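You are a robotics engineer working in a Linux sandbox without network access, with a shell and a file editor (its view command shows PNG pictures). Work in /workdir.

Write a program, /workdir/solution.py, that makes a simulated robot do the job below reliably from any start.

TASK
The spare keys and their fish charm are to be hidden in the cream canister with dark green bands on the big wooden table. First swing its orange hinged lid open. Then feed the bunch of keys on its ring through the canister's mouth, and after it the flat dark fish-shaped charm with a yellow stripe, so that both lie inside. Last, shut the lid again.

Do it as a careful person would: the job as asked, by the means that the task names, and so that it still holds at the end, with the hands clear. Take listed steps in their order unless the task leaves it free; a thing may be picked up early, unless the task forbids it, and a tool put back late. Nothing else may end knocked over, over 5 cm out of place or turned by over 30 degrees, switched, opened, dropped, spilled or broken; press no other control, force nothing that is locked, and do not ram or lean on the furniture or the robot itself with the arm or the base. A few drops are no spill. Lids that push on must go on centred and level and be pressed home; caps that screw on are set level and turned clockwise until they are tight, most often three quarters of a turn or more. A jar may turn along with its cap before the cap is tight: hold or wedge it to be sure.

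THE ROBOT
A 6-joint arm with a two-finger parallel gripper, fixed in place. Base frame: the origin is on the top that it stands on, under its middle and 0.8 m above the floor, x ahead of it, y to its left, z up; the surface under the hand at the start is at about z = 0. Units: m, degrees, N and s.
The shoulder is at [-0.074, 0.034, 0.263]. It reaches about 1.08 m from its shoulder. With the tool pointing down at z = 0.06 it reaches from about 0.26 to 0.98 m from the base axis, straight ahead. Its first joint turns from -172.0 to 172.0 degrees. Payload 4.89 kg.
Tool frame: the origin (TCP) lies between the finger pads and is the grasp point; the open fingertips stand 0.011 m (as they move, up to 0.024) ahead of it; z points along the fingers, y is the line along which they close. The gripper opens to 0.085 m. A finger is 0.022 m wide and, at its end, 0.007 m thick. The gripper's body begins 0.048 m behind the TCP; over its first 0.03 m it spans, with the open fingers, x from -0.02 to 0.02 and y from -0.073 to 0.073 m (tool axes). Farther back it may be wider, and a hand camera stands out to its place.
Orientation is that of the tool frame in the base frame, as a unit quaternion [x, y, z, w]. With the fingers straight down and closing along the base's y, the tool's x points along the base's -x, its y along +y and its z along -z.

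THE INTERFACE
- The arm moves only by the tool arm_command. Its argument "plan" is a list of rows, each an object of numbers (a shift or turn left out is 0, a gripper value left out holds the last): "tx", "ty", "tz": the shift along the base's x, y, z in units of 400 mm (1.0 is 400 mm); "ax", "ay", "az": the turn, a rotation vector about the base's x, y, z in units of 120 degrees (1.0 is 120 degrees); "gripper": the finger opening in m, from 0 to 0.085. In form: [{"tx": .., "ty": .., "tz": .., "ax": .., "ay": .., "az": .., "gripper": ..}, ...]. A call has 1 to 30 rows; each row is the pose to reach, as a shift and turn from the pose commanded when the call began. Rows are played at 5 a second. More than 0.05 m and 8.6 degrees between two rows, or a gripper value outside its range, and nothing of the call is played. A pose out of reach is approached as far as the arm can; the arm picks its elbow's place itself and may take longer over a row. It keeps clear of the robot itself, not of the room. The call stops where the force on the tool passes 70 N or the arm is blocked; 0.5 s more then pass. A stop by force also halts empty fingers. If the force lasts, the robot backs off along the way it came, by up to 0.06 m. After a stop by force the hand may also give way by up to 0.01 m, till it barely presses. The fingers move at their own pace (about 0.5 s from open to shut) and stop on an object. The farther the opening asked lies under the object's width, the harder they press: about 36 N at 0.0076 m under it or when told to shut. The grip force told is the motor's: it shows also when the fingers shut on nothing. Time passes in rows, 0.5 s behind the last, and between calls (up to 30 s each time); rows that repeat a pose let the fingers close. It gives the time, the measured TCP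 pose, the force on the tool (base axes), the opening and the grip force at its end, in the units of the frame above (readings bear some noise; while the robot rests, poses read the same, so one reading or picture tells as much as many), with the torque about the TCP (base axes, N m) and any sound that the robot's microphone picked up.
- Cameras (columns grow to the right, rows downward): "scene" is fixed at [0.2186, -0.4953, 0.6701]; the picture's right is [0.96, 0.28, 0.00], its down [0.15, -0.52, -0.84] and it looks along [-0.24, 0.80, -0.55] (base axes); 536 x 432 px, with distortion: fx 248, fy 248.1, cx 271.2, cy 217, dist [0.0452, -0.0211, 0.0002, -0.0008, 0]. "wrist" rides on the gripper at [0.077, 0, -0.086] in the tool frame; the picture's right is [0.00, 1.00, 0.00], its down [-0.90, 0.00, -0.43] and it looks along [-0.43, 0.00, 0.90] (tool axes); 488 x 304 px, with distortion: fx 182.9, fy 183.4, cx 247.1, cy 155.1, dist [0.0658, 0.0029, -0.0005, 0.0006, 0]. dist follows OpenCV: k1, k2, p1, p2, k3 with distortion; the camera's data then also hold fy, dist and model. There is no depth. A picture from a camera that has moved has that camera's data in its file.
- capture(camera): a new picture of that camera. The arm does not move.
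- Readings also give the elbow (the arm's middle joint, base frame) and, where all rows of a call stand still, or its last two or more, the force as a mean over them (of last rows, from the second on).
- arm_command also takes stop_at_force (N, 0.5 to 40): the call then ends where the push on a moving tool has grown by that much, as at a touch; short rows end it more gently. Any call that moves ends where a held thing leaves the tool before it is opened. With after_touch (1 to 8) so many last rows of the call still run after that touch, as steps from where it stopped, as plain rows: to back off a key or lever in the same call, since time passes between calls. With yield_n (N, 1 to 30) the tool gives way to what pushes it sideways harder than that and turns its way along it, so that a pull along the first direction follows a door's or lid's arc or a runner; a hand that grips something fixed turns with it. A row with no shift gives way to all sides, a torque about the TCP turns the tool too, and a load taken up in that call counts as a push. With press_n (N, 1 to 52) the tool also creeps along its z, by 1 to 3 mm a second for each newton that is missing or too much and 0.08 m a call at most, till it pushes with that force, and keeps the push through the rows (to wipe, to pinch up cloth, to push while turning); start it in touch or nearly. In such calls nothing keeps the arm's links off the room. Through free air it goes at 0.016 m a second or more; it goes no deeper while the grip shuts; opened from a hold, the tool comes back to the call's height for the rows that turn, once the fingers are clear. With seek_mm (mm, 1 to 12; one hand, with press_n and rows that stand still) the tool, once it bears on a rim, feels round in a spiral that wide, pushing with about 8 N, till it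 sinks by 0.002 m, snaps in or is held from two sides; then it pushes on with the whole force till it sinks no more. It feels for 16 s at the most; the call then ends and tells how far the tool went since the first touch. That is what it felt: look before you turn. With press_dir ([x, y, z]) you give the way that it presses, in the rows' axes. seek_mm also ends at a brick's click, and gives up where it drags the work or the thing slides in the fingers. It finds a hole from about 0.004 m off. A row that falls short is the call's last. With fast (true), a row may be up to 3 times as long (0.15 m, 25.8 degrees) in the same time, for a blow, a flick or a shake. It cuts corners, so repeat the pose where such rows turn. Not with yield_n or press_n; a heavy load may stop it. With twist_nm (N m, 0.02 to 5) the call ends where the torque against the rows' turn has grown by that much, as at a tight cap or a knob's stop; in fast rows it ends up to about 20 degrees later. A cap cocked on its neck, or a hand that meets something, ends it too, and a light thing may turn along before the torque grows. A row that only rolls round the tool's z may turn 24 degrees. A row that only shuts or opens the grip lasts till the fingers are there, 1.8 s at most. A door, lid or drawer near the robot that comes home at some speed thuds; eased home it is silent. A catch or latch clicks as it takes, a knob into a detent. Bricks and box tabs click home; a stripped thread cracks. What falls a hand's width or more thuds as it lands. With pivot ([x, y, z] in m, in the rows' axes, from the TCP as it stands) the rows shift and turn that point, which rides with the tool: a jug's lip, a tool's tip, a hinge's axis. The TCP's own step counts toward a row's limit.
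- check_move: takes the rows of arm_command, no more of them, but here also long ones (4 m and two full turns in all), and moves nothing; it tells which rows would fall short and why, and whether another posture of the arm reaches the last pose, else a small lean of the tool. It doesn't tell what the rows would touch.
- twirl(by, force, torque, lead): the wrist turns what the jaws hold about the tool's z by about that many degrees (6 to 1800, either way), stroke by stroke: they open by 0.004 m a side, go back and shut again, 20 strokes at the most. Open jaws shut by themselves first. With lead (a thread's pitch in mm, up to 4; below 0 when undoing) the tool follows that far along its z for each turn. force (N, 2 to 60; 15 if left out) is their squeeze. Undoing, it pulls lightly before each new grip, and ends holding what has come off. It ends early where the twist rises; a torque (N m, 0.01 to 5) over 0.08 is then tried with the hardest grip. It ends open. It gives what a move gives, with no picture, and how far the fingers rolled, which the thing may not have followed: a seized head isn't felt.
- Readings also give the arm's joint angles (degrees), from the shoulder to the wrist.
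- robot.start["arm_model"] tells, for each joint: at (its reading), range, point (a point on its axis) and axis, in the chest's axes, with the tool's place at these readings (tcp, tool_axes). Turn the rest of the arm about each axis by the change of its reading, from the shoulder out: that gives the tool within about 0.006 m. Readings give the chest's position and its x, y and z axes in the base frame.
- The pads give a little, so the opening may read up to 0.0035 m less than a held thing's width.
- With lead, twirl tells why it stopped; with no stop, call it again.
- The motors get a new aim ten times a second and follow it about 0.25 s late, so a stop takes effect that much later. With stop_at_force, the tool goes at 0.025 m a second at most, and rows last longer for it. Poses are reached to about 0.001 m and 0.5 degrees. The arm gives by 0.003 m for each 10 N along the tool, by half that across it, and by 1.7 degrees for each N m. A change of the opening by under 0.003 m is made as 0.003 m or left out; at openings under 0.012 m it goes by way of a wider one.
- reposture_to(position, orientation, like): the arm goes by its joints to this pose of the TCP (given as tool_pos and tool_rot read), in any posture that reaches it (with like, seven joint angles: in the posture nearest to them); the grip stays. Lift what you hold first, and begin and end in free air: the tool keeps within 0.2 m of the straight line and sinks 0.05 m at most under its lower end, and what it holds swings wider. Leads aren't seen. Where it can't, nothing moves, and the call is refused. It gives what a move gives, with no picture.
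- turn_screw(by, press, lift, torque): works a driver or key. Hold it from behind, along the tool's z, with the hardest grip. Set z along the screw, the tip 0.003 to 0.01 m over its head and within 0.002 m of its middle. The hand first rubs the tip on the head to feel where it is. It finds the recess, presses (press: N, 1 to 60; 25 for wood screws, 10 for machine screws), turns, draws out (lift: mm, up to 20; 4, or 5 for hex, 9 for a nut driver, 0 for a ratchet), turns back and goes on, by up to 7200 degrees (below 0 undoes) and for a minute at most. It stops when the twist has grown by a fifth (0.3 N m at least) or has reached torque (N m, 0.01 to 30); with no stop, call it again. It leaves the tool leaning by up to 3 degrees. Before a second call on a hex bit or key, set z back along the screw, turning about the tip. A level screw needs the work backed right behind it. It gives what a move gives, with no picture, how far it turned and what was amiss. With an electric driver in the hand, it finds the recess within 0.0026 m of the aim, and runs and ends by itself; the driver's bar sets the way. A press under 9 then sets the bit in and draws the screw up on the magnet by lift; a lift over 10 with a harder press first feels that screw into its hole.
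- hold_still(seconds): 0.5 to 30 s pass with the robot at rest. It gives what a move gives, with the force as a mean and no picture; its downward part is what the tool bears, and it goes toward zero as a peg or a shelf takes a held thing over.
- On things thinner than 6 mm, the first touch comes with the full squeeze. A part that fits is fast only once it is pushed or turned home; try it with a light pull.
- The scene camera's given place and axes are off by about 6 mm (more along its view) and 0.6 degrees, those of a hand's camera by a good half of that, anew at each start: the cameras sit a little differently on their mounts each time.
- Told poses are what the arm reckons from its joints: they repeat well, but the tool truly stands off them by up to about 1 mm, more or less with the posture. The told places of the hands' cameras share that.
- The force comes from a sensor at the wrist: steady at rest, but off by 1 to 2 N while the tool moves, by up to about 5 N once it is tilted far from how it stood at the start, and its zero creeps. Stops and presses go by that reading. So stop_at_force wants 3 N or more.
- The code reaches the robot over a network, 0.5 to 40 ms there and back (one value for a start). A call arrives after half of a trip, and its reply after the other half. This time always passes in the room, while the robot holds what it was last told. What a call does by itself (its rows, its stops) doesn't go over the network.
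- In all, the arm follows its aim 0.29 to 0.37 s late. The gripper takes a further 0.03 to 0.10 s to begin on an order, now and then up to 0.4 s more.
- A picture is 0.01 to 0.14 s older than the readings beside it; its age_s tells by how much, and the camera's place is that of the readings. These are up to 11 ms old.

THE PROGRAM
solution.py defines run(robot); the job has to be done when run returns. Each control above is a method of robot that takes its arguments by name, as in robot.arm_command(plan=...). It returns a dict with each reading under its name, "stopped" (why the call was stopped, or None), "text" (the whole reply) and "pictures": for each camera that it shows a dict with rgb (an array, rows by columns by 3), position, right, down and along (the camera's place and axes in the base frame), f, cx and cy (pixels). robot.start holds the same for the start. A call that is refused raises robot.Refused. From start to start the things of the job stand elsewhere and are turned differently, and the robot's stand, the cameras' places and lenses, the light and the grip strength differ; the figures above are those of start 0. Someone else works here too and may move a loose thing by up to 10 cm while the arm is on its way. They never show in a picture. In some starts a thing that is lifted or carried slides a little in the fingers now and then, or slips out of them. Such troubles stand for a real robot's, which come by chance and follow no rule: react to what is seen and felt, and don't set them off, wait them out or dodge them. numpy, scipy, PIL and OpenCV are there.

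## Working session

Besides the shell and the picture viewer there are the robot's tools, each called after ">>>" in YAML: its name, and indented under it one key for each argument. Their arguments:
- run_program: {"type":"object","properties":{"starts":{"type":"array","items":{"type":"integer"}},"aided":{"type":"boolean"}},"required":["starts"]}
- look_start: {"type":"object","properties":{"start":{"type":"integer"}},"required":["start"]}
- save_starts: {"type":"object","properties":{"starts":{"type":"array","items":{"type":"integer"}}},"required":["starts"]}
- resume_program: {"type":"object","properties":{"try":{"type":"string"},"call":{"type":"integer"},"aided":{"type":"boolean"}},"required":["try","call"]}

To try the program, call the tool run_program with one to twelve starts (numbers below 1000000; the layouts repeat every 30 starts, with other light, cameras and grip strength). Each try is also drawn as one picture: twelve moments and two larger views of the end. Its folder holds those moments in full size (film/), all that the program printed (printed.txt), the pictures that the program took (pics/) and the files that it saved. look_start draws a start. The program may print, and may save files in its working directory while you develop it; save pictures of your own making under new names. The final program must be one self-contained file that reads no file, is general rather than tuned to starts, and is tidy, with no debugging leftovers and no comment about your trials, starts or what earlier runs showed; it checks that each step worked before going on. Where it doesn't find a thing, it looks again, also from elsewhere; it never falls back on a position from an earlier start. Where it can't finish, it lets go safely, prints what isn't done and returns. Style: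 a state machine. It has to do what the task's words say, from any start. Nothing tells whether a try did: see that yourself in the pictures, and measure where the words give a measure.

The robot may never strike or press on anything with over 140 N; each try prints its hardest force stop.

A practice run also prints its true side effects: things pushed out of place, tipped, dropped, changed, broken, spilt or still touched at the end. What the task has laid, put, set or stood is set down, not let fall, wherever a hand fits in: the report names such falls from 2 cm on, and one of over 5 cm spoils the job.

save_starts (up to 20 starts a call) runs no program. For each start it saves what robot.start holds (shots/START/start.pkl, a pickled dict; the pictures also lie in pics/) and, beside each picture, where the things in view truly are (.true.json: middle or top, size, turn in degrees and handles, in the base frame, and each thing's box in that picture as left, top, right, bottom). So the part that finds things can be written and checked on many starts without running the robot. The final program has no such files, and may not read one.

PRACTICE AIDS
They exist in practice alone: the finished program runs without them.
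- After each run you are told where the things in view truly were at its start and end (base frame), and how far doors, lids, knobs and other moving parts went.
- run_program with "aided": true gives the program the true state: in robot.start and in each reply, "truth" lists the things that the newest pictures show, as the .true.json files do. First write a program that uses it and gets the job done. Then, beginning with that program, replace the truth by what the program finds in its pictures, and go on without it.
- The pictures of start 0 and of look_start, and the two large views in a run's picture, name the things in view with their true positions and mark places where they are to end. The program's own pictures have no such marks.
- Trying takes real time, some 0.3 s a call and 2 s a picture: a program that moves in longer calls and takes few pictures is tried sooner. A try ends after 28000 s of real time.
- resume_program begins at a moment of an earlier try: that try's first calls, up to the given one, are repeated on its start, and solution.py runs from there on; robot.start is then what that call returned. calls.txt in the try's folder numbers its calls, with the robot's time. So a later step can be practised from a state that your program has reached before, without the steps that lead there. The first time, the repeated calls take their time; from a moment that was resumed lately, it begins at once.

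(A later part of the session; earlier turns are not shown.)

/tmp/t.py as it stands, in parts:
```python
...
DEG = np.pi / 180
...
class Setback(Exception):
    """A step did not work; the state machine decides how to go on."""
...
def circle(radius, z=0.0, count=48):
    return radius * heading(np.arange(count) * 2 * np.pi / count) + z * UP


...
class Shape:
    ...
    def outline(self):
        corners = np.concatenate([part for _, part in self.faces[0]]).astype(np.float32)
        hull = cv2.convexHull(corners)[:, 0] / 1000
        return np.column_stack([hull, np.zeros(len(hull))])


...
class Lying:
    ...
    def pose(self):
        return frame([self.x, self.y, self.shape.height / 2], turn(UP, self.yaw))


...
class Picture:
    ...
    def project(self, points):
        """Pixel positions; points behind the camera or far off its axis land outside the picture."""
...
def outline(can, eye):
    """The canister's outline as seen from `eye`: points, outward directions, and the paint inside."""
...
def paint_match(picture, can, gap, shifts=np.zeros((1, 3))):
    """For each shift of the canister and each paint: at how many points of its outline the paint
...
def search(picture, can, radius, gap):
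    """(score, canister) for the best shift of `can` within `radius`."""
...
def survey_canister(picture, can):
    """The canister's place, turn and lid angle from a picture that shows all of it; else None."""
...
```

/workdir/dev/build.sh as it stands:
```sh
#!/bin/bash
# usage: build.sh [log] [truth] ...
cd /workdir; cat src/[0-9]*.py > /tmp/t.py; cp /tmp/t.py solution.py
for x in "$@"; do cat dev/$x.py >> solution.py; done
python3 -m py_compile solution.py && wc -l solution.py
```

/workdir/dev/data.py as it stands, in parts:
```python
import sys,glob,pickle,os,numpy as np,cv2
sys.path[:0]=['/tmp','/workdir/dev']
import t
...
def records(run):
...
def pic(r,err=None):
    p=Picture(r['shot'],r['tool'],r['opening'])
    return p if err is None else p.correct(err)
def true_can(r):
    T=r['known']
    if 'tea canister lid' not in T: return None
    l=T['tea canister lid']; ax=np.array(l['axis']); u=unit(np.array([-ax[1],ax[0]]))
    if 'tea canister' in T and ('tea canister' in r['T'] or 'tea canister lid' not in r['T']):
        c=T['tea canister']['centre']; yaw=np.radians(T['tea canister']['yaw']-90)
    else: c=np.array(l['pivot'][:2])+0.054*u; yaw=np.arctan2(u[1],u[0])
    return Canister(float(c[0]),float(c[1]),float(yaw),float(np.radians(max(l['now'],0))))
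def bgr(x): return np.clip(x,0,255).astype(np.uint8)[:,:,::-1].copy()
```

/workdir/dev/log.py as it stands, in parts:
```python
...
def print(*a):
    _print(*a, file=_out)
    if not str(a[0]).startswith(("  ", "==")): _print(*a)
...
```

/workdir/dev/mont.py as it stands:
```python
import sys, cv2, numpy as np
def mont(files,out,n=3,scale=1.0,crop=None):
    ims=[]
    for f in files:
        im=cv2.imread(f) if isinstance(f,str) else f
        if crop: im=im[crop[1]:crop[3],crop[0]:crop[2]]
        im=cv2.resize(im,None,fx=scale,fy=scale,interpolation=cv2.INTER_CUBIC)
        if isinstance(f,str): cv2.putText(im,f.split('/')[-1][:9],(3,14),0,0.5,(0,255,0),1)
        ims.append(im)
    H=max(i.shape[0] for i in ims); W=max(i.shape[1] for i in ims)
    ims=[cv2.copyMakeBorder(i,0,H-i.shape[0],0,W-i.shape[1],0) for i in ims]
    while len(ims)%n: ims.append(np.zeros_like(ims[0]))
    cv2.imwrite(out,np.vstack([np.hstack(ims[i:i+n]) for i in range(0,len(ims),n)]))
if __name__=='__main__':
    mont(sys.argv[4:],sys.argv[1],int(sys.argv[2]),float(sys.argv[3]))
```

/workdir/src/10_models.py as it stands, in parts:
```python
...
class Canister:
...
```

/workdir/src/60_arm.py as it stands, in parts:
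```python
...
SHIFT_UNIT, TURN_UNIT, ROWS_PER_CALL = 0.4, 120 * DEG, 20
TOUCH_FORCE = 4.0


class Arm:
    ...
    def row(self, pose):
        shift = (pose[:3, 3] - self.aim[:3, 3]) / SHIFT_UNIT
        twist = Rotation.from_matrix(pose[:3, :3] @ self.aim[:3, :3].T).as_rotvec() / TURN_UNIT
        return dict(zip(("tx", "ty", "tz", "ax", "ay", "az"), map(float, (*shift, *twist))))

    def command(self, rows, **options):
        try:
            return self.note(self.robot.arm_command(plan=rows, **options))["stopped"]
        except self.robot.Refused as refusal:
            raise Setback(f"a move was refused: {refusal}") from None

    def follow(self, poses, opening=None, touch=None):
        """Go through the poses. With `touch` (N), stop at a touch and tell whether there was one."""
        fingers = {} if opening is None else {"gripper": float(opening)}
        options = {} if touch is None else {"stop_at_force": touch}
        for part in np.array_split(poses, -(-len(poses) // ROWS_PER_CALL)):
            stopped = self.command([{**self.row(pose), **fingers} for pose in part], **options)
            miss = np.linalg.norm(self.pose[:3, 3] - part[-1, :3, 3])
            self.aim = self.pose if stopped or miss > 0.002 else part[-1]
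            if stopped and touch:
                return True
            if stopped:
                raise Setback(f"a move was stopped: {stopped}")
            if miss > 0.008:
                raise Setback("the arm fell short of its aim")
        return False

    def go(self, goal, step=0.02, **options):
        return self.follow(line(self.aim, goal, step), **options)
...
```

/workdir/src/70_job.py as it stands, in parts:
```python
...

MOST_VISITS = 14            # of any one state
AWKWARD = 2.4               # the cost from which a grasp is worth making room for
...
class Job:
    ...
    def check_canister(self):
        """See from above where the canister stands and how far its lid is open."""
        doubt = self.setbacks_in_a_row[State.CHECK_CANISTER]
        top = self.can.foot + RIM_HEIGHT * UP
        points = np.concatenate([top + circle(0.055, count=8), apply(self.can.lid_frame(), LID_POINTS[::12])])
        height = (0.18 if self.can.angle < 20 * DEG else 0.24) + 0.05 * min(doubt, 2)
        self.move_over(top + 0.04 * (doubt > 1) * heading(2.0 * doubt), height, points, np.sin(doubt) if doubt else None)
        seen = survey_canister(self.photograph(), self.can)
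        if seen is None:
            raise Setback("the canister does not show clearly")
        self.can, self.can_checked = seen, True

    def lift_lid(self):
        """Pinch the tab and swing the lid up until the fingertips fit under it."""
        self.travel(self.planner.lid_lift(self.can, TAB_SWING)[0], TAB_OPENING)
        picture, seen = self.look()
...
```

```bash
cd /workdir; cat > /tmp/a.py <<'E'
import sys; sys.path.insert(0,'/workdir/dev')
from data import *
R=records('020_start15')
ims=[]
for r in R:
    if r['n'] in (20,):
        p=pic(r,r['mount']); im=bgr(p.rgb); im[p.clear==0]//=2
        im=cv2.resize(im,None,fx=2,fy=2)
        can=Canister(*r['can']); s=survey_canister(p,can); print(s, true_can(r))
        for q in p.project(outline(s,p.eye)[0]): cv2.circle(im,tuple(np.int32(2*q+.5)),1,(0,255,0),-1)
        ims.append(im)
        for y in range(-20,50,4):
            print(y, paint_match(p,replace(s,yaw=y*DEG),0.003))
mont(ims,'/tmp/m.png',1)
E
python3 /tmp/a.py
```

```text
Canister(x=np.float64(0.09269353030208792), y=np.float64(0.7407322458942264), yaw=np.float64(-0.16674395679194132), angle=0.0) Canister(x=0.092, y=0.741, yaw=0.3665191429188092, angle=-0.0)
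-20 (array([[26.3416,  0.    ]]), array([[51.,  0.]]))
-16 (array([[26.111,  0.   ]]), array([[50.,  0.]]))
-12 (array([[26.7797,  0.    ]]), array([[49.,  0.]]))
-8 (array([[27.117,  0.   ]]), array([[49.,  0.]]))
-4 (array([[26.3339,  0.    ]]), array([[47.,  0.]]))
0 (array([[25.7984,  0.    ]]), array([[44.,  0.]]))
4 (array([[25.3681,  0.    ]]), array([[40.,  0.]]))
8 (array([[25.8351,  0.    ]]), array([[41.,  0.]]))
12 (array([[25.3521,  0.    ]]), array([[40.,  0.]]))
16 (array([[25.7916,  0.    ]]), array([[41.,  0.]]))
20 (array([[25.4286,  0.    ]]), array([[40.,  0.]]))
24 (array([[25.7951,  0.    ]]), array([[41.,  0.]]))
28 (array([[25.4141,  0.    ]]), array([[41.,  0.]]))
32 (array([[25.0183,  0.    ]]), array([[43.,  0.]]))
36 (array([[24.4122,  0.    ]]), array([[45.,  0.]]))
40 (array([[23.2997,  0.    ]]), array([[45.,  0.]]))
44 (array([[23.0681,  0.    ]]), array([[47.,  0.]]))
48 (array([[22.3692,  0.    ]]), array([[47.,  0.]]))
```

View /tmp/m.png

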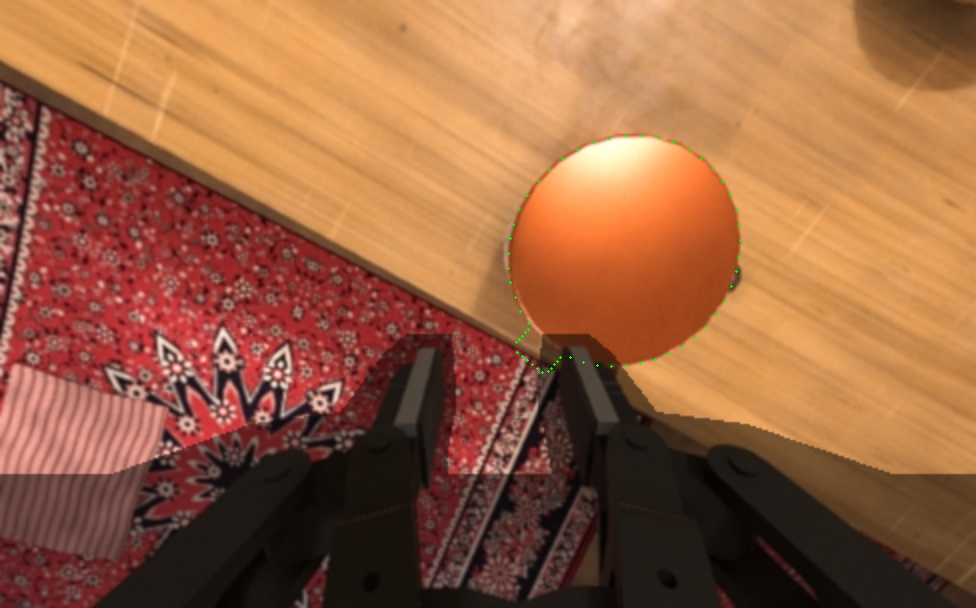

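```bash
cd /workdir; cat > /tmp/a.py <<'E'
import re,glob,numpy as np,collections
S=collections.defaultdict(list)
for f in glob.glob('runs/0[12]*/log.txt'):
    if f.split('/')[1][:3] not in ('016','018','019','020') or '020_start27' in f: continue
    st=None
    for l in open(f):
        if l.startswith('=='): st=l.split()[1]
        m=re.search(r'err \[(.*?)\] F (\[.*?\]) op (\S+) (.*)',l)
        if m and 'stopped' not in m.group(4):
            e=np.linalg.norm([float(x) for x in m.group(1).split()])
            S[st].append((e,f.split('/')[1],l.strip()[:140]))
for k,v in S.items():
    v.sort(reverse=True); print(k,len(v),np.percentile([x[0] for x in v],[50,90,99]).round(1))
    for x in v[:3]: print('    %.1f'%x[0],x[1],x[2])
E
python3 /tmp/a.py
```

```text
find_canister 25 [0.4 0.6 0.7]
    0.7 020_start24 1 t5.1 rows 20  p [-0.0256  0.4971  0.3773] err [-0.1  0.7 -0.1] F [-0.3, -1.1, 0.3] op 0.0852
    0.7 018_start10 1 t4.1 rows 17  p [0.3107 0.3923 0.3772] err [-0.3  0.6 -0.1] F [0.3, -0.5, 0.4] op 0.0851
    0.6 018_start11 1 t3.6 rows 14  p [0.2827 0.4077 0.3775] err [-0.5 -0.4  0. ] F [0.1, 0.2, 0.1] op 0.0853
measure_canister 69 [0.5 0.7 0.8]
    0.9 019_start15 6 t14.9 rows 16  p [0.1122 0.655  0.2136] err [-0.5  0.7 -0.2] F [0.5, 0.1, 0.7] op 0.085
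    0.8 019_start24 3 t10.1 rows 19  p [0.0526 0.7354 0.2196] err [-0.8  0.2  0. ] F [0.1, -0.7, 0.3] op 0.0852
    0.8 018_start6 6 t17.2 rows 16  p [0.3949 0.4997 0.2199] err [ 0.4 -0.6 -0.3] F [0.7, -1.1, -0.3] op 0.0853
lift_lid 182 [0.5 0.8 1.1]
    1.1 020_start15 38 t84.3 rows 14  p [0.0735 0.6769 0.1977] err [-0.2 -1.1 -0.2] F [-0.8, 0.5, -0.4] op 0.0406
    1.1 016_start27 14 t35.5 rows 2  p [0.1193 0.8662 0.2462] err [ 0.6 -0.8  0.4] F [1.5, 1.8, 0.5] op 0.0399
    1.1 016_start2 32 t73.1 rows 3  p [0.5997 0.5218 0.29  ] err [-0.5 -0.9 -0.3] F [0.5, 0.6, -2.0] op 0.0403
check_canister 13 [0.5 0.7 0.8]
    0.8 020_start15 19 t43.3 rows 7  p [0.1551 0.7123 0.2085] err [0.  0.5 0.6] F [-0.4, 0.9, 0.1] op 0.0402
    0.7 020_start24 52 t119.0 rows 13  p [0.0966 0.7912 0.2746] err [-0.1 -0.2 -0.7] F [-0.4, 0.2, -0.3] op 0.0
    0.6 020_start24 116 t240.2 rows 2  p [0.0406 0.8126 0.2373] err [ 0.1  0.1 -0.6] F [-0.2, 0.4, -0.5] op 0.0
push_lid_open 145 [0.5 0.8 1.1]
    1.2 018_start3 36 t85.3 rows 2  p [0.5873 0.5988 0.2526] err [0.6 1.  0.3] F [0.8, 0.1, -0.8] op 0.0
    1.1 016_start5 38 t84.5 rows 3  p [0.0353 0.6512 0.1992] err [-0.2 -0.8 -0.7] F [0.7, 0.2, -0.2] op 0.0
    1.1 019_start15 26 t65.4 rows 14 {'stop_at_force': 6.0} p [0.0498 0.662  0.243 ] err [-0.8  0.1  0.7] F [0.4, 0.4, 0.9] op 0.0
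check_lid 54 [0.6 1.  1.1]
    1.2 018_start6 80 t171.0 rows 6  p [0.4123 0.5117 0.2049] err [-0.9 -0.6 -0.4] F [0.5, -1.2, 0.1] op 0.0
    1.0 018_start14 21 t54.2 rows 17  p [0.4321 0.458  0.2548] err [ 0.9 -0.2 -0.5] F [0.5, -0.2, 0.7] op 0.0
    1.0 018_start10 79 t187.8 rows 6  p [0.665  0.6341 0.2044] err [ 0.5 -0.1 -0.9] F [-0.3, -0.2, -0.3] op 0.0
pick 457 [ 0.5  1.  17.4]
    22.9 016_start27 54 t126.3 rows 3  p [0.0462 0.9932 0.0624] err [ -1.2  -5.7 -22.1] F [-0.5, -0.2, -0.1] op 0.0636
    20.8 016_start27 66 t156.9 rows 3  p [0.0467 0.9931 0.0633] err [ -0.4  -5.4 -20.1] F [-0.6, -0.1, 0.8] op 0.0636
    19.5 016_start27 90 t217.1 rows 3  p [0.0466 0.9933 0.0632] err [  0.7  -4.8 -18.9] F [-0.6, -0.2, 0.8] op 0.0636
feed 260 [0.6 0.9 1.3]
    1.5 016_start27 132 t316.4 rows 1  p [0.1425 0.9046 0.1897] err [ 0.7 -1.  -0.8] F [-0.7, 0.0, 0.1] op 0.0429
    1.5 016_start27 130 t315.4 rows 5  p [0.1425 0.9046 0.1897] err [ 0.7 -1.  -0.8] F [-0.7, 0.2, -0.1] op 0.0432
    1.3 016_start27 134 t321.2 rows 2  p [0.1428 0.905  0.134 ] err [ 1.  -0.6 -0.5] F [-0.5, 0.1, 0.4] op 0.0525  ['heard: thud']
check_inside 42 [0.5 0.8 1. ]
    1.1 018_start4 62 t141.6 rows 15  p [0.1573 0.8283 0.2051] err [-0.7 -0.8 -0.2] F [-0.5, -0.2, 0.1] op 0.0171
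    0.9 020_start15 84 t170.8 rows 5  p [0.0931 0.7931 0.1979] err [ 0.5 -0.7 -0. ] F [-0.9, -0.7, 0.6] op 0.0175
    0.9 018_start3 57 t124.7 rows 14  p [0.632  0.5532 0.1982] err [-0.1 -0.8  0.3] F [0.1, 0.1, -0.5] op 0.0171
shut_lid 95 [0.5 0.9 1.1]
    1.3 016_start27 142 t344.7 rows 15 {'stop_at_force': 8.0} p [0.1677 0.8939 0.2388] err [ 0.9 -0.8 -0.6] F [0.7, 1.1, 0.3] op 0.0
    1.1 016_start20 67 t150.2 rows 14 {'stop_at_force': 8.0} p [0.6527 0.1239 0.1701] err [-0.5 -0.2 -1. ] F [0.0, -0.1, 0.4] op 0.0
    1.1 018_start6 79 t169.0 rows 2  p [0.4638 0.4591 0.1925] err [-0.7 -0.1 -0.8] F [0.6, -0.9, -0.9] op 0.0
set_aside 39 [0.4 1.  1.1]
    1.2 016_start2 19 t42.6 rows 14  p [0.5071 0.3791 0.0721] err [-0.6 -0.7 -0.7] F [0.1, -0.2, 0.1] op 0.04
    1.1 016_start5 23 t54.1 rows 14  p [-0.0169  0.4831  0.0751] err [-0.2  1.1  0.1] F [0.6, -0.4, -0.3] op 0.0392
    1.0 018_start3 19 t43.3 rows 14  p [0.4548 0.4228 0.0731] err [-1.   0.  -0.3] F [0.2, 0.1, 0.4] op 0.0399
find_thing 3 [0.6 0.8 0.8]
    0.8 020_start15 9 t24.1 rows 10  p [0.0416 0.4419 0.23  ] err [-0.6  0.4  0.4] F [1.0, 0.7, 1.0] op 0.085
    0.6 020_start24 64 t139.3 rows 9  p [0.168  0.4305 0.2175] err [-0.1 -0.5 -0.4] F [-0.2, -0.4, 0.3] op 0.0
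    0.6 019_start15 9 t24.1 rows 10  p [0.042  0.4418 0.23  ] err [-0.2  0.4  0.4] F [0.6, 0.2, 0.9] op 0.085
```

```bash
cd /workdir; python3 - <<'E'
import re
p='src/60_arm.py'; s=open(p).read()
old=s[s.index("        for part in np.array_split(poses"):s.index("        return False\n")]
new='''        for part in np.array_split(poses, -(-len(poses) // ROWS_PER_CALL)):
            way_back = [*part[-2::-1], self.aim]
            stopped = self.command([{**self.row(pose), **fingers} for pose in part], **options)
            self.aim = self.pose if stopped else part[-1]
            if stopped and touch:
                return True
            if stopped:
                raise Setback(f"a move was stopped: {stopped}")
            if np.linalg.norm(self.pose[:3, 3] - self.aim[:3, 3]) > HELD_BACK:
                stopped = self.command([self.row(pose) for pose in way_back])
                self.aim = self.pose if stopped else way_back[-1]
                raise Setback("something holds the arm back")
'''
s=s.replace(old,new).replace("TOUCH_FORCE = 4.0\n","TOUCH_FORCE = 4.0\nHELD_BACK = 0.0035          # a miss of this size, with no force on the tool, means that a link touches something\n")
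open(p,'w').write(s)
p='src/70_job.py'; s=open(p).read()
s=s.replace('''            raise Setback("the canister does not show clearly")
        self.can, self.can_checked = seen, True
''','''            raise Setback("the canister does not show clearly")
        if np.linalg.norm(seen.foot - self.can.foot) > 0.015:
            self.can = replace(seen, yaw=self.can.yaw)
            raise Setback("the canister has to be looked at in its new place")
        self.can, self.can_checked = seen, True
''')
s=s.replace("MOST_VISITS = 14 ","MOST_VISITS = 18 ")
open(p,'w').write(s)
E
dev/build.sh log
```

```text
1583 solution.py
```

>>> run_program:
  starts: [16,27,2,3,4,5]
  aided: true

```text
start 16: the program ran to its end; ended at 341 s after 125 calls; force stops 0; side effects: none; picture: runs/021_start16/film.png
truly, at the start (base frame, m): tea canister lid middle [0.118, 0.878, 0.134], turned to -0.0 degrees (shut 0.0, open 110.0); bunch of keys middle [0.108, 0.682, 0.003], turned 74.0 degrees; tea canister middle [0.117, 0.879, 0.065], turned 63.0 degrees; fish magnet middle [0.05, 0.993, 0.003], turned -90.0 degrees; cork middle [-0.03, 0.63, 0.015], turned -90.0 degrees
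truly, at the end (base frame, m): tea canister lid middle [0.056, 0.915, 0.182], turned to 107.5 degrees (shut 0.0, open 110.0); tea canister middle [0.118, 0.881, 0.065], turned 61.0 degrees; fish magnet middle [0.058, 0.977, 0.003], turned -118.0 degrees; steel catch bowl middle [-0.21, 1.02, 0.023], turned -166.0 degrees; ripe tomato middle [-0.218, 1.153, 0.024], turned -131.0 degrees; cork middle [-0.03, 0.63, 0.015], turned -90.0 degrees; brass pestle middle [-0.33, 0.815, 0.075], turned -90.0 degrees
truly, parts that move: tea canister lid turns from 0 (shut) to 110 (open) degrees: -0 at the start, -0 to 107.5 on the way, 107.5 at the end
MOVED call 20 t 59 pick fish magnet [0.051, 0.991] -105.0 -> [0.055, 0.986] -103.0 tool [0.04 0.99 0.02] [0.04 0.99 0.03]
PICK: the fingers missed the fish
PICK: there is no room to take the fish
PICK: the fingers missed the keys
PICK: the fingers missed the keys
MOVED call 97 t 214 pick fish magnet [0.055, 0.986] -103.0 -> [0.055, 0.981] -118.0 tool [0.05 0.98 0.02] [0.04 0.98 0.03]
MOVED call 98 t 216 pick fish magnet [0.055, 0.981] -118.0 -> [0.058, 0.977] -118.0 tool [0.05 0.98 0.02] [0.04 0.98 0.04]
PICK: something holds the arm back
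PICK: something holds the arm back
PICK: something holds the arm back
PICK: something holds the arm back
PICK: something holds the arm back
PICK: something holds the arm back
PICK: something holds the arm back
PICK: something holds the arm back
PICK: something holds the arm back
PICK: something holds the arm back
PICK: something holds the arm back
PICK: something holds the arm back
PICK: something holds the arm back
Gave up at PICK. Not done: the fish into the canister, the lid shut over them.

start 27: the program ran to its end; ended at 249 s after 96 calls; force stops 0; side effects: none; picture: runs/021_start27/film.png
truly, at the start (base frame, m): tea canister lid middle [0.113, 0.873, 0.134], turned to -0.0 degrees (shut 0.0, open 110.0); bunch of keys middle [0.052, 0.734, 0.003], turned 117.0 degrees; tea canister middle [0.114, 0.873, 0.065], turned -116.0 degrees
truly, at the end (base frame, m): tea canister lid middle [0.177, 0.842, 0.183], turned to 104.7 degrees (shut 0.0, open 110.0); bunch of keys middle [0.108, 0.874, 0.007], turned 53.0 degrees; tea canister middle [0.115, 0.872, 0.065], turned -116.0 degrees; fish magnet middle [0.071, 0.975, 0.003], turned -103.0 degrees; steel catch bowl middle [-0.21, 1.02, 0.023], turned -166.0 degrees; ripe tomato middle [-0.15, 1.153, 0.023], turned -106.0 degrees; walnut middle [-0.15, 0.693, 0.016], turned -147.0 degrees; cork middle [-0.03, 0.63, 0.015], turned -90.0 degrees; ripe tomato middle [-0.219, 1.153, 0.024], turned -131.0 degrees; walnut middle [-0.195, 0.693, 0.016], turned 80.0 degrees; ripe tomato middle [-0.15, 1.219, 0.024], turned -80.0 degrees; walnut middle [-0.195, 0.65, 0.015], turned 103.0 degrees; ripe tomato middle [-0.217, 1.22, 0.024], turned -6.0 degrees
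truly, parts that move: tea canister lid turns from 0 (shut) to 110 (open) degrees: -0 at the start, -0 to 104.7 on the way, 104.7 at the end
PICK: the fish has moved
MOVED call 63 t 146 pick fish magnet [0.05, 0.993] -90.0 -> [0.061, 0.984] -105.0 tool [0.04 0.99 0.02] [0.04 0.99 0.03]
MOVED call 64 t 147 pick fish magnet [0.061, 0.984] -105.0 -> [0.071, 0.975] -103.0 tool [0.04 0.99 0.02] [0.04 0.99 0.03]
PICK: the fingers missed the fish
PICK: there is no room to take the fish
PICK: there is no room to take the fish
PICK: there is no room to take the fish
PICK: there is no room to take the fish
PICK: there is no room to take the fish
PICK: there is no room to take the fish
PICK: there is no room to take the fish
PICK: there is no room to take the fish
PICK: there is no room to take the fish
PICK: there is no room to take the fish
PICK: there is no room to take the fish
PICK: there is no room to take the fish
PICK: there is no room to take the fish
PICK: there is no room to take the fish
PICK: there is no room to take the fish
Gave up at PICK. Not done: the fish into the canister, the lid shut over them.

start 2: the program ran to its end; ended at 230 s after 112 calls; force stops 0; side effects: none; picture: runs/021_start2/film.png
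truly, at the start (base frame, m): tea canister lid middle [0.589, 0.546, 0.134], turned to -0.0 degrees (shut 0.0, open 110.0); bunch of keys middle [0.46, 0.502, 0.003], turned 18.0 degrees; tea canister middle [0.589, 0.545, 0.065], turned -152.0 degrees; fish magnet middle [0.702, 0.632, 0.003], turned -135.0 degrees
truly, at the end (base frame, m): tea canister lid middle [0.683, 0.538, 0.134], turned to -0.0 degrees (shut 0.0, open 110.0); tea canister middle [0.684, 0.537, 0.065], turned -149.0 degrees; cork middle [0.389, 0.431, 0.015], turned -135.0 degrees; walnut middle [0.348, 0.561, 0.016], turned 168.0 degrees; steel catch bowl middle [0.537, 0.834, 0.023], turned 149.0 degrees
truly, parts that move: tea canister lid turns from 0 (shut) to 110 (open) degrees: -0 at the start, -0 to 104.3 on the way, -0 at the end
MOVED call 30 t 74 lift_lid tea canister [0.589, 0.545] -152.0 -> [0.683, 0.538] -150.0 tool [0.54 0.63 0.18] [0.55 0.61 0.15]
LIFT_LID: the fingers missed the tab
CHECK_CANISTER: the canister has to be looked at in its new place

start 3: the program ran to its end; ended at 219 s after 114 calls; force stops 0; side effects: none; picture: runs/021_start3/film.png
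truly, at the start (base frame, m): tea canister lid middle [0.579, 0.565, 0.134], turned to -0.0 degrees (shut 0.0, open 110.0); bunch of keys middle [0.262, 0.416, 0.003], turned 23.0 degrees; tea canister middle [0.579, 0.566, 0.065], turned -14.0 degrees; fish magnet middle [0.667, 0.667, 0.003], turned -135.0 degrees
truly, at the end (base frame, m): tea canister lid middle [0.58, 0.565, 0.134], turned to -0.0 degrees (shut 0.0, open 110.0); tea canister middle [0.58, 0.566, 0.065], turned -13.0 degrees; shelled walnut middle [0.421, 0.732, 0.006], turned -135.0 degrees; shelled walnut middle [0.396, 0.707, 0.006], turned -135.0 degrees; shelled walnut middle [0.396, 0.758, 0.006], turned -135.0 degrees; shelled walnut middle [0.37, 0.732, 0.006], turned -135.0 degrees; steel catch bowl middle [0.502, 0.87, 0.023], turned 149.0 degrees; walnut middle [0.313, 0.596, 0.016], turned 168.0 degrees; cork middle [0.354, 0.467, 0.015], turned -135.0 degrees; shelled walnut middle [0.37, 0.783, 0.006], turned -135.0 degrees; shelled walnut middle [0.345, 0.758, 0.006], turned -135.0 degrees; walnut middle [0.282, 0.628, 0.016], turned 35.0 degrees; ripe tomato middle [0.639, 0.922, 0.023], turned -151.0 degrees; walnut middle [0.282, 0.565, 0.016], turned -142.0 degrees; walnut middle [0.251, 0.598, 0.015], turned 58.0 degrees; brass pestle middle [0.272, 0.81, 0.075], turned -135.0 degrees
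truly, parts that move: tea canister lid turns from 0 (shut) to 110 (open) degrees: -0 at the start, -0 to 106.7 on the way, -0 at the end
PICK: the fingers missed the keys
PICK: the fingers missed the keys

start 4: the program ran to its end; ended at 243 s after 119 calls; force stops 0; side effects: none; picture: runs/021_start4/film.png
truly, at the start (base frame, m): tea canister lid middle [0.126, 0.771, 0.134], turned to -0.0 degrees (shut 0.0, open 110.0); bunch of keys middle [0.091, 0.565, 0.003], turned -34.0 degrees; tea canister middle [0.125, 0.772, 0.065], turned 56.0 degrees; fish magnet middle [0.05, 0.893, 0.003], turned -90.0 degrees; pomegranate middle [-0.179, 0.38, 0.034], turned -21.0 degrees; cork middle [-0.03, 0.53, 0.015], turned -90.0 degrees; walnut middle [-0.15, 0.55, 0.016], turned -97.0 degrees; walnut middle [-0.195, 0.551, 0.015], turned 103.0 degrees; walnut middle [-0.15, 0.593, 0.016], turned -147.0 degrees; walnut middle [-0.195, 0.594, 0.016], turned 80.0 degrees; pomegranate middle [-0.269, 0.381, 0.034], turned 126.0 degrees; pomegranate middle [-0.179, 0.293, 0.035], turned 50.0 degrees; pomegranate middle [-0.267, 0.293, 0.034], turned 47.0 degrees
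truly, at the end (base frame, m): tea canister lid middle [0.125, 0.771, 0.134], turned to -0.0 degrees (shut 0.0, open 110.0); tea canister middle [0.125, 0.771, 0.065], turned 55.0 degrees; shelled walnut middle [-0.17, 0.73, 0.006], turned -90.0 degrees; cork middle [-0.03, 0.53, 0.015], turned -90.0 degrees; walnut middle [-0.15, 0.593, 0.016], turned -147.0 degrees; steel catch bowl middle [-0.21, 0.92, 0.023], turned -166.0 degrees; walnut middle [-0.15, 0.55, 0.016], turned -97.0 degrees; ripe tomato middle [-0.15, 1.053, 0.023], turned -106.0 degrees; walnut middle [-0.195, 0.594, 0.016], turned 80.0 degrees; walnut middle [-0.195, 0.551, 0.015], turned 103.0 degrees; ripe tomato middle [-0.218, 1.053, 0.024], turned -131.0 degrees; ripe tomato middle [-0.15, 1.119, 0.024], turned -80.0 degrees
truly, parts that move: tea canister lid turns from 0 (shut) to 110 (open) degrees: -0 at the start, -0 to 106.5 on the way, -0 at the end
PICK: the fingers missed the keys
PICK: the fingers missed the keys

start 5: the program ran to its end; ended at 228 s after 116 calls; force stops 0; side effects: none; picture: runs/021_start5/film.png
truly, at the start (base frame, m): tea canister lid middle [0.025, 0.729, 0.134], turned to -0.0 degrees (shut 0.0, open 110.0); bunch of keys middle [0.087, 0.525, 0.003], turned 169.0 degrees; tea canister middle [0.025, 0.73, 0.065], turned -16.0 degrees; fish magnet middle [0.0, 0.943, 0.003], turned -90.0 degrees
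truly, at the end (base frame, m): tea canister lid middle [0.026, 0.73, 0.134], turned to -0.0 degrees (shut 0.0, open 110.0); tea canister middle [0.026, 0.731, 0.065], turned -17.0 degrees; cork middle [-0.08, 0.58, 0.015], turned -90.0 degrees; shelled walnut middle [-0.22, 0.78, 0.006], turned -90.0 degrees; shelled walnut middle [-0.22, 0.816, 0.006], turned -90.0 degrees; walnut middle [-0.2, 0.643, 0.016], turned -147.0 degrees; walnut middle [-0.2, 0.6, 0.016], turned -97.0 degrees; shelled walnut middle [-0.256, 0.78, 0.006], turned -90.0 degrees; shelled walnut middle [-0.256, 0.816, 0.006], turned -90.0 degrees; walnut middle [-0.245, 0.644, 0.016], turned 80.0 degrees; walnut middle [-0.245, 0.601, 0.015], turned 103.0 degrees; shelled walnut middle [-0.292, 0.78, 0.006], turned -90.0 degrees; shelled walnut middle [-0.292, 0.816, 0.006], turned -90.0 degrees; steel catch bowl middle [-0.26, 0.97, 0.023], turned -166.0 degrees
truly, parts that move: tea canister lid turns from 0 (shut) to 110 (open) degrees: -0 at the start, -0 to 105.1 on the way, -0 at the end
PICK: the fingers missed the keys
PICK: the fingers missed the keys
```

```bash
cd /workdir; grep -n -B14 -A2 "missed the keys" runs/021_start5/log.txt | cut -c1-190; grep -n "grasp" runs/021_start*/log.txt
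```

```text
77-      find keys 0.0872 0.5242 yaw 171.0 face 0
78-    46 t104.1 rows 4  p [0.0539 0.5287 0.0756] err [ 0.5 -0.9 -0.4] F [0.0, 0.1, 0.2] op 0.0167  
79-   pic 47 eye [0.1104 0.5194 0.1761] keys [0.087, 0.525, 0.003] 169.0/0 gnet [-0.121, 0.772, 0.003] -90.0/0 ster [0.026, 0.731, 0.065] -17.0/0  lid [0.046, 0.797, 0.183] 105.1/None
80-      follow_canister None
81-      mark_shift [-0.5  1.5 -0. ]
82-      find keys 0.0866 0.5242 yaw 170.0 face 0
83-      grasp 0.032 0.0 180 tilt 12 cost 0.01
84-    48 t105.3 rows 1  p [0.0532 0.5294 0.0605] err [ 0.3 -0.8 -0.4] F [0.1, 0.1, -0.1] op 0.0167  
85-    49 t107.3 rows 7 {'stop_at_force': 4.0} p [0.0537 0.5292 0.0348] err [ 0.8 -1.  -0.1] F [0.5, -0.4, 0.3] op 0.0167  
86-    50 t110.2 rows 15 {'stop_at_force': 4.0} p [0.0535 0.5295 0.0262] err [ 0.6 -0.7  5.3] F [0.5, -0.1, 0.2] op 0.0167 stopped in row 12: the force on the tool changed b 
87-    51 t111.1 rows 1  p [0.0526 0.5299 0.0271] err [-0.3 -0.3  0.2] F [0.5, 0.1, -0.2] op 0.0167  
88-    52 t112.3 rows 2  p [0.0526 0.5299 0.0271] err [-0.3 -0.3  0.2] F [0.6, 0.3, 0.4] op 0.0  
89-    53 t113.7 rows 1  p [0.0525 0.5303 0.0292] err [-0.1  0.4  0.1] F [0.3, 0.2, -0.3] op 0.0167  
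90-    54 t115.0 rows 3  p [0.0525 0.5296 0.079 ] err [-0.1 -0.3 -0.1] F [0.7, 0.0, -1.0] op 0.0167  
91:PICK: the fingers missed the keys
92-== pick keys can 0.0264 0.7294 yaw -106.6 lid 104.0 cpu 12.1
93-    55 t116.9 rows 4  p [0.0328 0.5238 0.1213] err [ 0.1 -0.4 -0.1] F [0.1, 0.4, -0.9] op 0.0167  
--
97-      find keys 0.0872 0.5227 yaw 177.0 face 0
98-    57 t118.7 rows 4  p [0.0525 0.5239 0.0755] err [-0.5 -0.6 -0.5] F [0.1, 0.1, -0.3] op 0.0167  
99-   pic 58 eye [0.109  0.5192 0.1764] keys [0.087, 0.524, 0.003] 175.0/0 gnet [-0.121, 0.772, 0.003] -90.0/0 ster [0.026, 0.731, 0.065] -17.0/0  lid [0.046, 0.797, 0.183] 105.1/None
100-      follow_canister None
101-      mark_shift [-0.4  1.5 -0. ]
102-      find keys 0.0866 0.5233 yaw 177.0 face 0
103-      grasp 0.032 0.0 180 tilt 12 cost 0.02
104-    59 t120.0 rows 1  p [0.0526 0.5245 0.0604] err [ 0.2 -0.6 -0.5] F [0.3, -0.3, -0.1] op 0.0167  
105-    60 t122.0 rows 7 {'stop_at_force': 4.0} p [0.0526 0.5247 0.0349] err [ 0.2 -0.4  0. ] F [0.3, 0.3, 0.1] op 0.0167  
106-    61 t125.1 rows 15 {'stop_at_force': 4.0} p [0.0525 0.5249 0.0261] err [ 0.1 -0.2  5.2] F [0.1, -0.5, 0.5] op 0.0167 stopped in row 13: the force on the tool changed b 
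107-    62 t125.9 rows 1  p [0.0526 0.5248 0.0271] err [ 0.2 -0.3  0.3] F [0.2, -0.2, -0.5] op 0.0167  
108-    63 t127.1 rows 2  p [0.0527 0.5249 0.0271] err [ 0.3 -0.2  0.3] F [0.3, -0.3, -0.4] op 0.0  
109-    64 t128.6 rows 1  p [0.0525 0.5249 0.0291] err [-0.2  0.   0. ] F [0.1, -0.1, -0.6] op 0.0167  
110-    65 t129.8 rows 3  p [0.0524 0.5246 0.0794] err [-0.3 -0.3  0.3] F [0.7, -0.2, -1.0] op 0.0167  
111:PICK: the fingers missed the keys
112-== pick keys can 0.0264 0.7294 yaw -106.6 lid 104.0 cpu 13.5
113-    66 t133.6 rows 13  p [0.0402 0.4967 0.1211] err [ 0.3  0.4 -0.3] F [0.4, -0.2, -0.2] op 0.0167  
runs/021_start16/log.txt:34:      grasp -0.005 0.0 136 tilt 54 cost 14.17
runs/021_start16/log.txt:92:      grasp 0.032 0.0 180 tilt 12 cost -0.06
runs/021_start16/log.txt:112:      grasp 0.032 0.0 180 tilt 12 cost -0.06
runs/021_start16/log.txt:132:      grasp 0.0205 0.026 212 tilt 12 cost 0.58
runs/021_start16/log.txt:167:      grasp -0.005 0.0 140 tilt 54 cost 14.03
runs/021_start2/log.txt:32:      grasp -0.005 0.0 188 tilt 3 cost 0.48
runs/021_start2/log.txt:107:      grasp 0.032 0.0 180 tilt 12 cost -0.05
runs/021_start2/log.txt:142:      grasp -0.005 0.0 0 tilt 6 cost 0.16
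runs/021_start27/log.txt:72:      grasp 0.0205 0.026 212 tilt 12 cost 0.60
runs/021_start27/log.txt:107:      grasp -0.005 0.0 140 tilt 57 cost 14.09
runs/021_start3/log.txt:33:      grasp -0.005 0.0 192 tilt 3 cost 0.94
runs/021_start3/log.txt:83:      grasp 0.032 0.0 180 tilt 12 cost -0.05
runs/021_start3/log.txt:103:      grasp 0.032 0.0 180 tilt 12 cost -0.05
runs/021_start3/log.txt:123:      grasp 0.0205 0.026 212 tilt 12 cost 0.56
runs/021_start3/log.txt:158:      grasp -0.005 0.0 0 tilt 6 cost 0.16
runs/021_start4/log.txt:33:      grasp -0.005 0.0 -8 tilt 0 cost 0.34
runs/021_start4/log.txt:85:      grasp 0.032 0.0 180 tilt 12 cost 0.02
runs/021_start4/log.txt:105:      grasp 0.032 0.0 180 tilt 12 cost 0.02
runs/021_start4/log.txt:125:      grasp 0.0205 0.026 212 tilt 12 cost 0.61
runs/021_start4/log.txt:160:      grasp -0.005 0.0 0 tilt 6 cost 0.15
runs/021_start5/log.txt:33:      grasp -0.005 0.0 0 tilt -12 cost 0.37
runs/021_start5/log.txt:83:      grasp 0.032 0.0 180 tilt 12 cost 0.01
runs/021_start5/log.txt:103:      grasp 0.032 0.0 180 tilt 12 cost 0.02
runs/021_start5/log.txt:123:      grasp 0.0205 0.026 212 tilt 12 cost 0.67
runs/021_start5/log.txt:158:      grasp -0.005 0.0 0 tilt 6 cost 0.15
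```

```bash
cd /workdir; grep -n -B18 -A8 "missed the fish" runs/021_start16/log.txt | cut -c1-190; grep -n -B18 -A2 "missed the fish" runs/021_start27/log.txt | cut -c1-190;  grep -n -B14 -A1 "holds the arm" runs/021_start16/log.txt | cut -c1-300 | head -40
```

```text
26-      find fish 0.0495 0.9926 yaw 270.0 face 0
27-    11 t39.5 rows 18  p [0.0716 0.9756 0.157 ] err [ 0.2 -0.1  0.1] F [-0.7, 0.4, 0.1] op 0.0638  
28-    12 t43.7 rows 18  p [0.0584 0.9935 0.1607] err [0.4 0.3 0.3] F [-1.0, 0.5, 0.5] op 0.0638  
29-    13 t48.0 rows 18  p [0.0418 0.9897 0.072 ] err [-0.1 -0.  -0.2] F [-1.0, 0.5, 0.9] op 0.0638  
30-   pic 14 eye [0.0242 0.9728 0.1852] keys [0.108, 0.682, 0.003] 74.0/0 gnet [0.05, 0.993, 0.003] -90.0/0 ster [0.117, 0.879, 0.065] 63.0/0  lid [0.118, 0.878, 0.134] -0.0/None
31-      follow_canister None
32-      mark_shift [-0.1 -0.1 -0. ]
33-      find fish 0.0489 0.9935 yaw 271.0 face 0
34-      grasp -0.005 0.0 136 tilt 54 cost 14.17
35-    15 t49.2 rows 1  p [0.0419 0.9909 0.0549] err [0.5 0.4 0.5] F [-0.8, 1.0, 0.7] op 0.0638  
36-    16 t51.3 rows 7 {'stop_at_force': 4.0} p [0.0409 0.9909 0.0285] err [-0.5  0.4  0.1] F [-0.7, 0.8, 0.8] op 0.0638  
37-    17 t54.5 rows 14 {'stop_at_force': 4.0} p [0.0418 0.991  0.0196] err [0.4 0.5 5.2] F [-1.0, 0.3, 1.9] op 0.0638 stopped in row 14: the force on the tool changed b 
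38-    18 t55.4 rows 1  p [0.0412 0.99   0.0229] err [-0.2 -0.5 -0.1] F [-1.2, 0.8, 0.6] op 0.0638  
39-    19 t57.2 rows 2  p [0.0413 0.9902 0.029 ] err [-0.1 -0.3  6. ] F [-1.0, -1.9, 9.5] op 0.0  
40-   SHORT t: 57.2 tool_pos: [0.0413, 0.9902, 0.029] tool_rot: [0.816, 0.354, 0.418, -0.182] contact_force: [-1.0, -1.9, 9.5] mean force: [-0.93, -0.68, 8.13] torque: [-0.12, -0.1, -0.21] o
41-    20 t58.7 rows 1  p [0.0414 0.9898 0.0308] err [ 0.1 -0.4 -0.2] F [-0.9, 0.9, -0.2] op 0.0642  
42-MOVED call 20 t 59 pick fish magnet [0.051, 0.991] -105.0 -> [0.055, 0.986] -103.0 tool [0.04 0.99 0.02] [0.04 0.99 0.03]
43-    21 t60.0 rows 3  p [0.0409 0.9895 0.0805] err [-0.4 -0.7 -0.5] F [-0.5, 0.5, 0.6] op 0.0642  
44:PICK: the fingers missed the fish
45-== pick fish can 0.1164 0.8798 yaw -25.7 lid 0.0 cpu 13.8
46-    22 t67.3 rows 18  p [0.0594 0.9924 0.1592] err [-0.1 -0.3  0. ] F [-0.7, 0.3, 0.5] op 0.0642  
47-    23 t71.5 rows 18  p [0.0717 0.9721 0.158 ] err [-0.4 -0.1 -0.1] F [-0.3, 1.1, 0.3] op 0.0642  
48-    24 t75.8 rows 18  p [0.0753 0.9461 0.1209] err [-0.5 -0.7 -0. ] F [-0.5, 1.3, 0.2] op 0.0642  
49-   pic 25 eye [0.0479 0.994  0.2232] keys [0.108, 0.682, 0.003] 74.0/0 gnet [0.055, 0.986, 0.003] -103.0/0 ster [0.117, 0.879, 0.065] 63.0/0  lid [0.118, 0.878, 0.134] -0.0/None
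50-      follow_canister None
51-      mark_shift [ 0.2 -0.1 -0. ]
52-      find fish 0.0540 0.9854 yaw 256.0 face 0
100-      mark_shift [ 0.   0.4 -0. ]
101-      find fish 0.0501 0.9936 yaw 269.0 face 0
102-    57 t137.1 rows 18  p [0.0423 0.9896 0.0717] err [-0.6 -0.5  0.1] F [-0.3, -0.6, 1.4] op 0.0624  
103-   pic 58 eye [0.0213 0.9667 0.1836] keys [0.108, 0.874, 0.007] 53.0/0 gnet [0.05, 0.993, 0.003] -90.0/0 ster [0.115, 0.872, 0.065] -116.0/0  lid [0.177, 0.842, 0.183] 104.7/None
104-      follow_canister None
105-      mark_shift [-0.1  0.4 -0. ]
106-      find fish 0.0507 0.9930 yaw 271.0 face 0
107-      grasp -0.005 0.0 140 tilt 57 cost 14.09
108-    59 t138.4 rows 1  p [0.0432 0.9889 0.0542] err [-0.4 -0.4 -0.1] F [-0.3, -0.6, 1.5] op 0.0624  
109-    60 t140.5 rows 7 {'stop_at_force': 4.0} p [0.0433 0.989  0.0281] err [-0.3 -0.3 -0.2] F [-0.7, -0.5, 1.4] op 0.0624  
110-    61 t143.7 rows 15 {'stop_at_force': 4.0} p [0.043  0.989  0.0205] err [-0.6 -0.3  6.2] F [0.2, -0.7, 2.4] op 0.0624 stopped in row 13: the force on the tool changed b 
111-    62 t144.6 rows 1  p [0.0428 0.989  0.0234] err [-0.8 -0.3 -0. ] F [-0.2, -0.9, 0.8] op 0.0624  
112-    63 t146.5 rows 2  p [0.0431 0.9892 0.029 ] err [-0.5 -0.1  5.6] F [-1.1, -3.1, 10.5] op 0.0  
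113-   SHORT t: 146.5 tool_pos: [0.0431, 0.9892, 0.029] tool_rot: [0.792, 0.377, 0.434, -0.208] contact_force: [-1.1, -3.1, 10.5] mean force: [-0.97, -2.01, 8.7] torque: [-0.04, 0.0, -0.06] 
114-MOVED call 63 t 146 pick fish magnet [0.05, 0.993] -90.0 -> [0.061, 0.984] -105.0 tool [0.04 0.99 0.02] [0.04 0.99 0.03]
115-    64 t147.4 rows 1  p [0.043  0.9888 0.0304] err [-0.1 -0.4 -0.6] F [-0.6, -0.4, 0.7] op 0.0621  
116-MOVED call 64 t 147 pick fish magnet [0.061, 0.984] -105.0 -> [0.071, 0.975] -103.0 tool [0.04 0.99 0.02] [0.04 0.99 0.03]
117-    65 t148.7 rows 3  p [0.0432 0.9885 0.0803] err [ 0.1 -0.7 -0.7] F [-0.2, -0.5, 1.0] op 0.0621  
118:PICK: the fingers missed the fish
119-== pick fish can 0.1149 0.8728 yaw 153.9 lid 103.8 cpu 23.3
120-    66 t155.3 rows 18  p [0.0039 0.939  0.1173] err [-0.4 -0.3 -0.3] F [-0.3, 0.4, 0.8] op 0.0621  
165-      mark_shift [-0.1 -0.  -0. ]
166-      find fish 0.0534 0.9860 yaw 257.0 face 0
167-      grasp -0.005 0.0 140 tilt 54 cost 14.03
168-    93 t206.3 rows 1  p [0.0457 0.9841 0.055 ] err [-0.1 -0.2  0.3] F [-0.7, 0.8, 0.6] op 0.0619  
169-    94 t208.3 rows 7 {'stop_at_force': 4.0} p [0.0454 0.9843 0.0291] err [-0.4  0.   0.4] F [-1.1, 0.6, 1.4] op 0.0619  
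170-    95 t211.7 rows 15 {'stop_at_force': 4.0} p [0.0454 0.9845 0.0201] err [-0.4  0.2  5.4] F [-1.3, 1.0, 1.5] op 0.0619 stopped in row 14: the force on the tool changed b 
171-    96 t212.5 rows 1  p [0.0464 0.9845 0.0229] err [ 0.6  0.2 -0.3] F [-1.2, 0.9, 0.3] op 0.0619  
172-    97 t214.2 rows 2  p [0.045  0.9842 0.029 ] err [-0.8 -0.1  5.8] F [-0.5, 0.2, 2.6] op 0.0 stopped in row 2: the held thing left the tool; th 
173-MOVED call 97 t 214 pick fish magnet [0.055, 0.986] -103.0 -> [0.055, 0.981] -118.0 tool [0.05 0.98 0.02] [0.04 0.98 0.03]
174-    98 t215.7 rows 1  p [0.0443 0.984  0.0363] err [-0.7 -0.2  5.3] F [-1.2, 0.7, 0.6] op 0.0627  
175-   SHORT t: 215.7 tool_pos: [0.0443, 0.984, 0.0363] tool_rot: [0.841, 0.276, 0.442, -0.145] contact_force: [-1.2, 0.7, 0.6] torque: [-0.12, 0.0, -0.12] opening: 0.0627 gripper_force: 0.1 joint angles: [92.8, 93.6, 0.0, 15.0, 147.3, 133.3, -139.3] elbow: [0.0321, 0.423, 0.236] joints allow a turn
176-MOVED call 98 t 216 pick fish magnet [0.055, 0.981] -118.0 -> [0.058, 0.977] -118.0 tool [0.05 0.98 0.02] [0.04 0.98 0.04]
177-    99 t216.5 rows 1  p [0.0447 0.984  0.0287] err [-1.1 -0.3  5.5] F [-0.3, 0.2, 1.4] op 0.0627  
178-   SHORT t: 216.5 tool_pos: [0.0447, 0.984, 0.0287] tool_rot: [0.843, 0.28, 0.436, -0.145] contact_force: [-0.3, 0.2, 1.4] torque: [-0.11, 0.13, 0.0] opening: 0.0627 gripper_force: 0.1 joint angles: [92.6, 93.8, 0.0, 15.3, 147.5, 132.5, -139.6] elbow: [0.0339, 0.423, 0.2349] joints allow a turn 
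179:PICK: something holds the arm back
180-== pick fish can 0.1180 0.8811 yaw -29.5 lid 106.5 cpu 32.1
181-   100 t222.8 rows 14  p [0.0451 0.8774 0.2589] err [-0.1 -0.2  5.3] F [-1.0, 0.7, 1.1] op 0.0627  
182-   SHORT t: 222.8 tool_pos: [0.0451, 0.8774, 0.2589] tool_rot: [0.857, 0.291, 0.38, -0.188] contact_force: [-1.0, 0.7, 1.1] torque: [-0.16, 0.0, -0.11] opening: 0.0627 gripper_force: 0.0 joint angles: [90.9, 50.1, 0.0, 68.1, 158.0, 123.5, -139.0] elbow: [0.048, 0.326, 0.5349] joints allow a turn
183-   101 t226.2 rows 14  p [0.0456 0.9839 0.0289] err [-0.2 -0.4  5.7] F [-0.4, -0.2, 0.3] op 0.0627  
184-   SHORT t: 226.2 tool_pos: [0.0456, 0.9839, 0.0289] tool_rot: [0.843, 0.28, 0.437, -0.142] contact_force: [-0.4, -0.2, 0.3] torque: [-0.02, 0.01, 0.02] opening: 0.0627 gripper_force: 0.1 joint angles: [92.6, 94.0, 0.0, 14.8, 146.9, 132.7, -139.5] elbow: [0.034, 0.4229, 0.2332] joints allow a tu
185:PICK: something holds the arm back
186-== pick fish can 0.1180 0.8811 yaw -29.5 lid 106.5 cpu 35.0
187-   102 t233.2 rows 14  p [0.0442 0.8771 0.2589] err [-1.  -0.5  5.3] F [-1.0, 0.5, 0.8] op 0.0627  
188-   SHORT t: 233.2 tool_pos: [0.0442, 0.8771, 0.2589] tool_rot: [0.857, 0.292, 0.38, -0.188] contact_force: [-1.0, 0.5, 0.8] torque: [-0.12, -0.02, -0.1] opening: 0.0627 gripper_force: 0.0 joint angles: [91.0, 50.1, 0.0, 68.2, 158.1, 123.4, -139.1] elbow: [0.0472, 0.3259, 0.5363] joints allow a t
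189-   103 t236.7 rows 14  p [0.0455 0.9838 0.0285] err [-0.3 -0.5  5.3] F [-0.7, 0.2, 1.1] op 0.0627  
190-   SHORT t: 236.7 tool_pos: [0.0455, 0.9838, 0.0285] tool_rot: [0.843, 0.281, 0.435, -0.144] contact_force: [-0.7, 0.2, 1.1] torque: [-0.1, 0.05, -0.06] opening: 0.0627 gripper_force: 0.0 joint angles: [92.6, 93.6, 0.0, 15.7, 147.6, 132.4, -139.7] elbow: [0.0339, 0.4231, 0.2359] joints allow a t
191:PICK: something holds the arm back
192-== pick fish can 0.1180 0.8811 yaw -29.5 lid 106.5 cpu 38.4
193-   104 t242.7 rows 14  p [0.0444 0.8778 0.259 ] err [-0.8  0.2  5.4] F [-1.4, 0.3, 0.3] op 0.0627  
194-   SHORT t: 242.7 tool_pos: [0.0444, 0.8778, 0.259] tool_rot: [0.857, 0.292, 0.382, -0.186] contact_force: [-1.4, 0.3, 0.3] torque: [-0.06, -0.09, -0.1] opening: 0.0627 gripper_force: 0.0 joint angles: [91.1, 50.3, 0.0, 67.9, 158.0, 123.8, -139.1] elbow: [0.0471, 0.3269, 0.5349] joints allow a t
195-   105 t246.1 rows 14  p [0.0456 0.9838 0.0286] err [-0.2 -0.5  5.4] F [-0.9, 0.1, 0.9] op 0.0627  
196-   SHORT t: 246.1 tool_pos: [0.0456, 0.9838, 0.0286] tool_rot: [0.843, 0.28, 0.437, -0.144] contact_force: [-0.9, 0.1, 0.9] torque: [-0.08, 0.03, -0.04] opening: 0.0627 gripper_force: 0.0 joint angles: [92.6, 94.0, 0.0, 15.0, 147.3, 132.7, -139.6] elbow: [0.0339, 0.4232, 0.234] joints allow a tu
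197:PICK: something holds the arm back
198-== pick fish can 0.1180 0.8811 yaw -29.5 lid 106.5 cpu 41.1
199-   106 t253.1 rows 14  p [0.0444 0.8776 0.2583] err [-0.8 -0.   4.7] F [-1.2, 0.6, 0.5] op 0.0627  
200-   SHORT t: 253.1 tool_pos: [0.0444, 0.8776, 0.2583] tool_rot: [0.857, 0.292, 0.38, -0.187] contact_force: [-1.2, 0.6, 0.5] torque: [-0.1, -0.02, -0.12] opening: 0.0627 gripper_force: 0.0 joint angles: [91.0, 50.2, 0.0, 68.0, 158.1, 123.5, -139.1] elbow: [0.047, 0.326, 0.5347] joints allow a tur
201-   107 t256.6 rows 14  p [0.0452 0.9839 0.0291] err [-0.6 -0.4  5.9] F [-1.4, 0.0, 0.7] op 0.0627  
202-   SHORT t: 256.6 tool_pos: [0.0452, 0.9839, 0.0291] tool_rot: [0.844, 0.279, 0.436, -0.144] contact_force: [-1.4, 0.0, 0.7] torque: [-0.07, -0.03, -0.05] opening: 0.0627 gripper_force: 0.1 joint angles: [92.6, 93.8, 0.0, 15.3, 147.2, 132.6, -139.3] elbow: [0.0342, 0.4231, 0.2348] joints allow a
203:PICK: something holds the arm back
204-== pick fish can 0.1180 0.8811 yaw -29.5 lid 106.5 cpu 44.4
```

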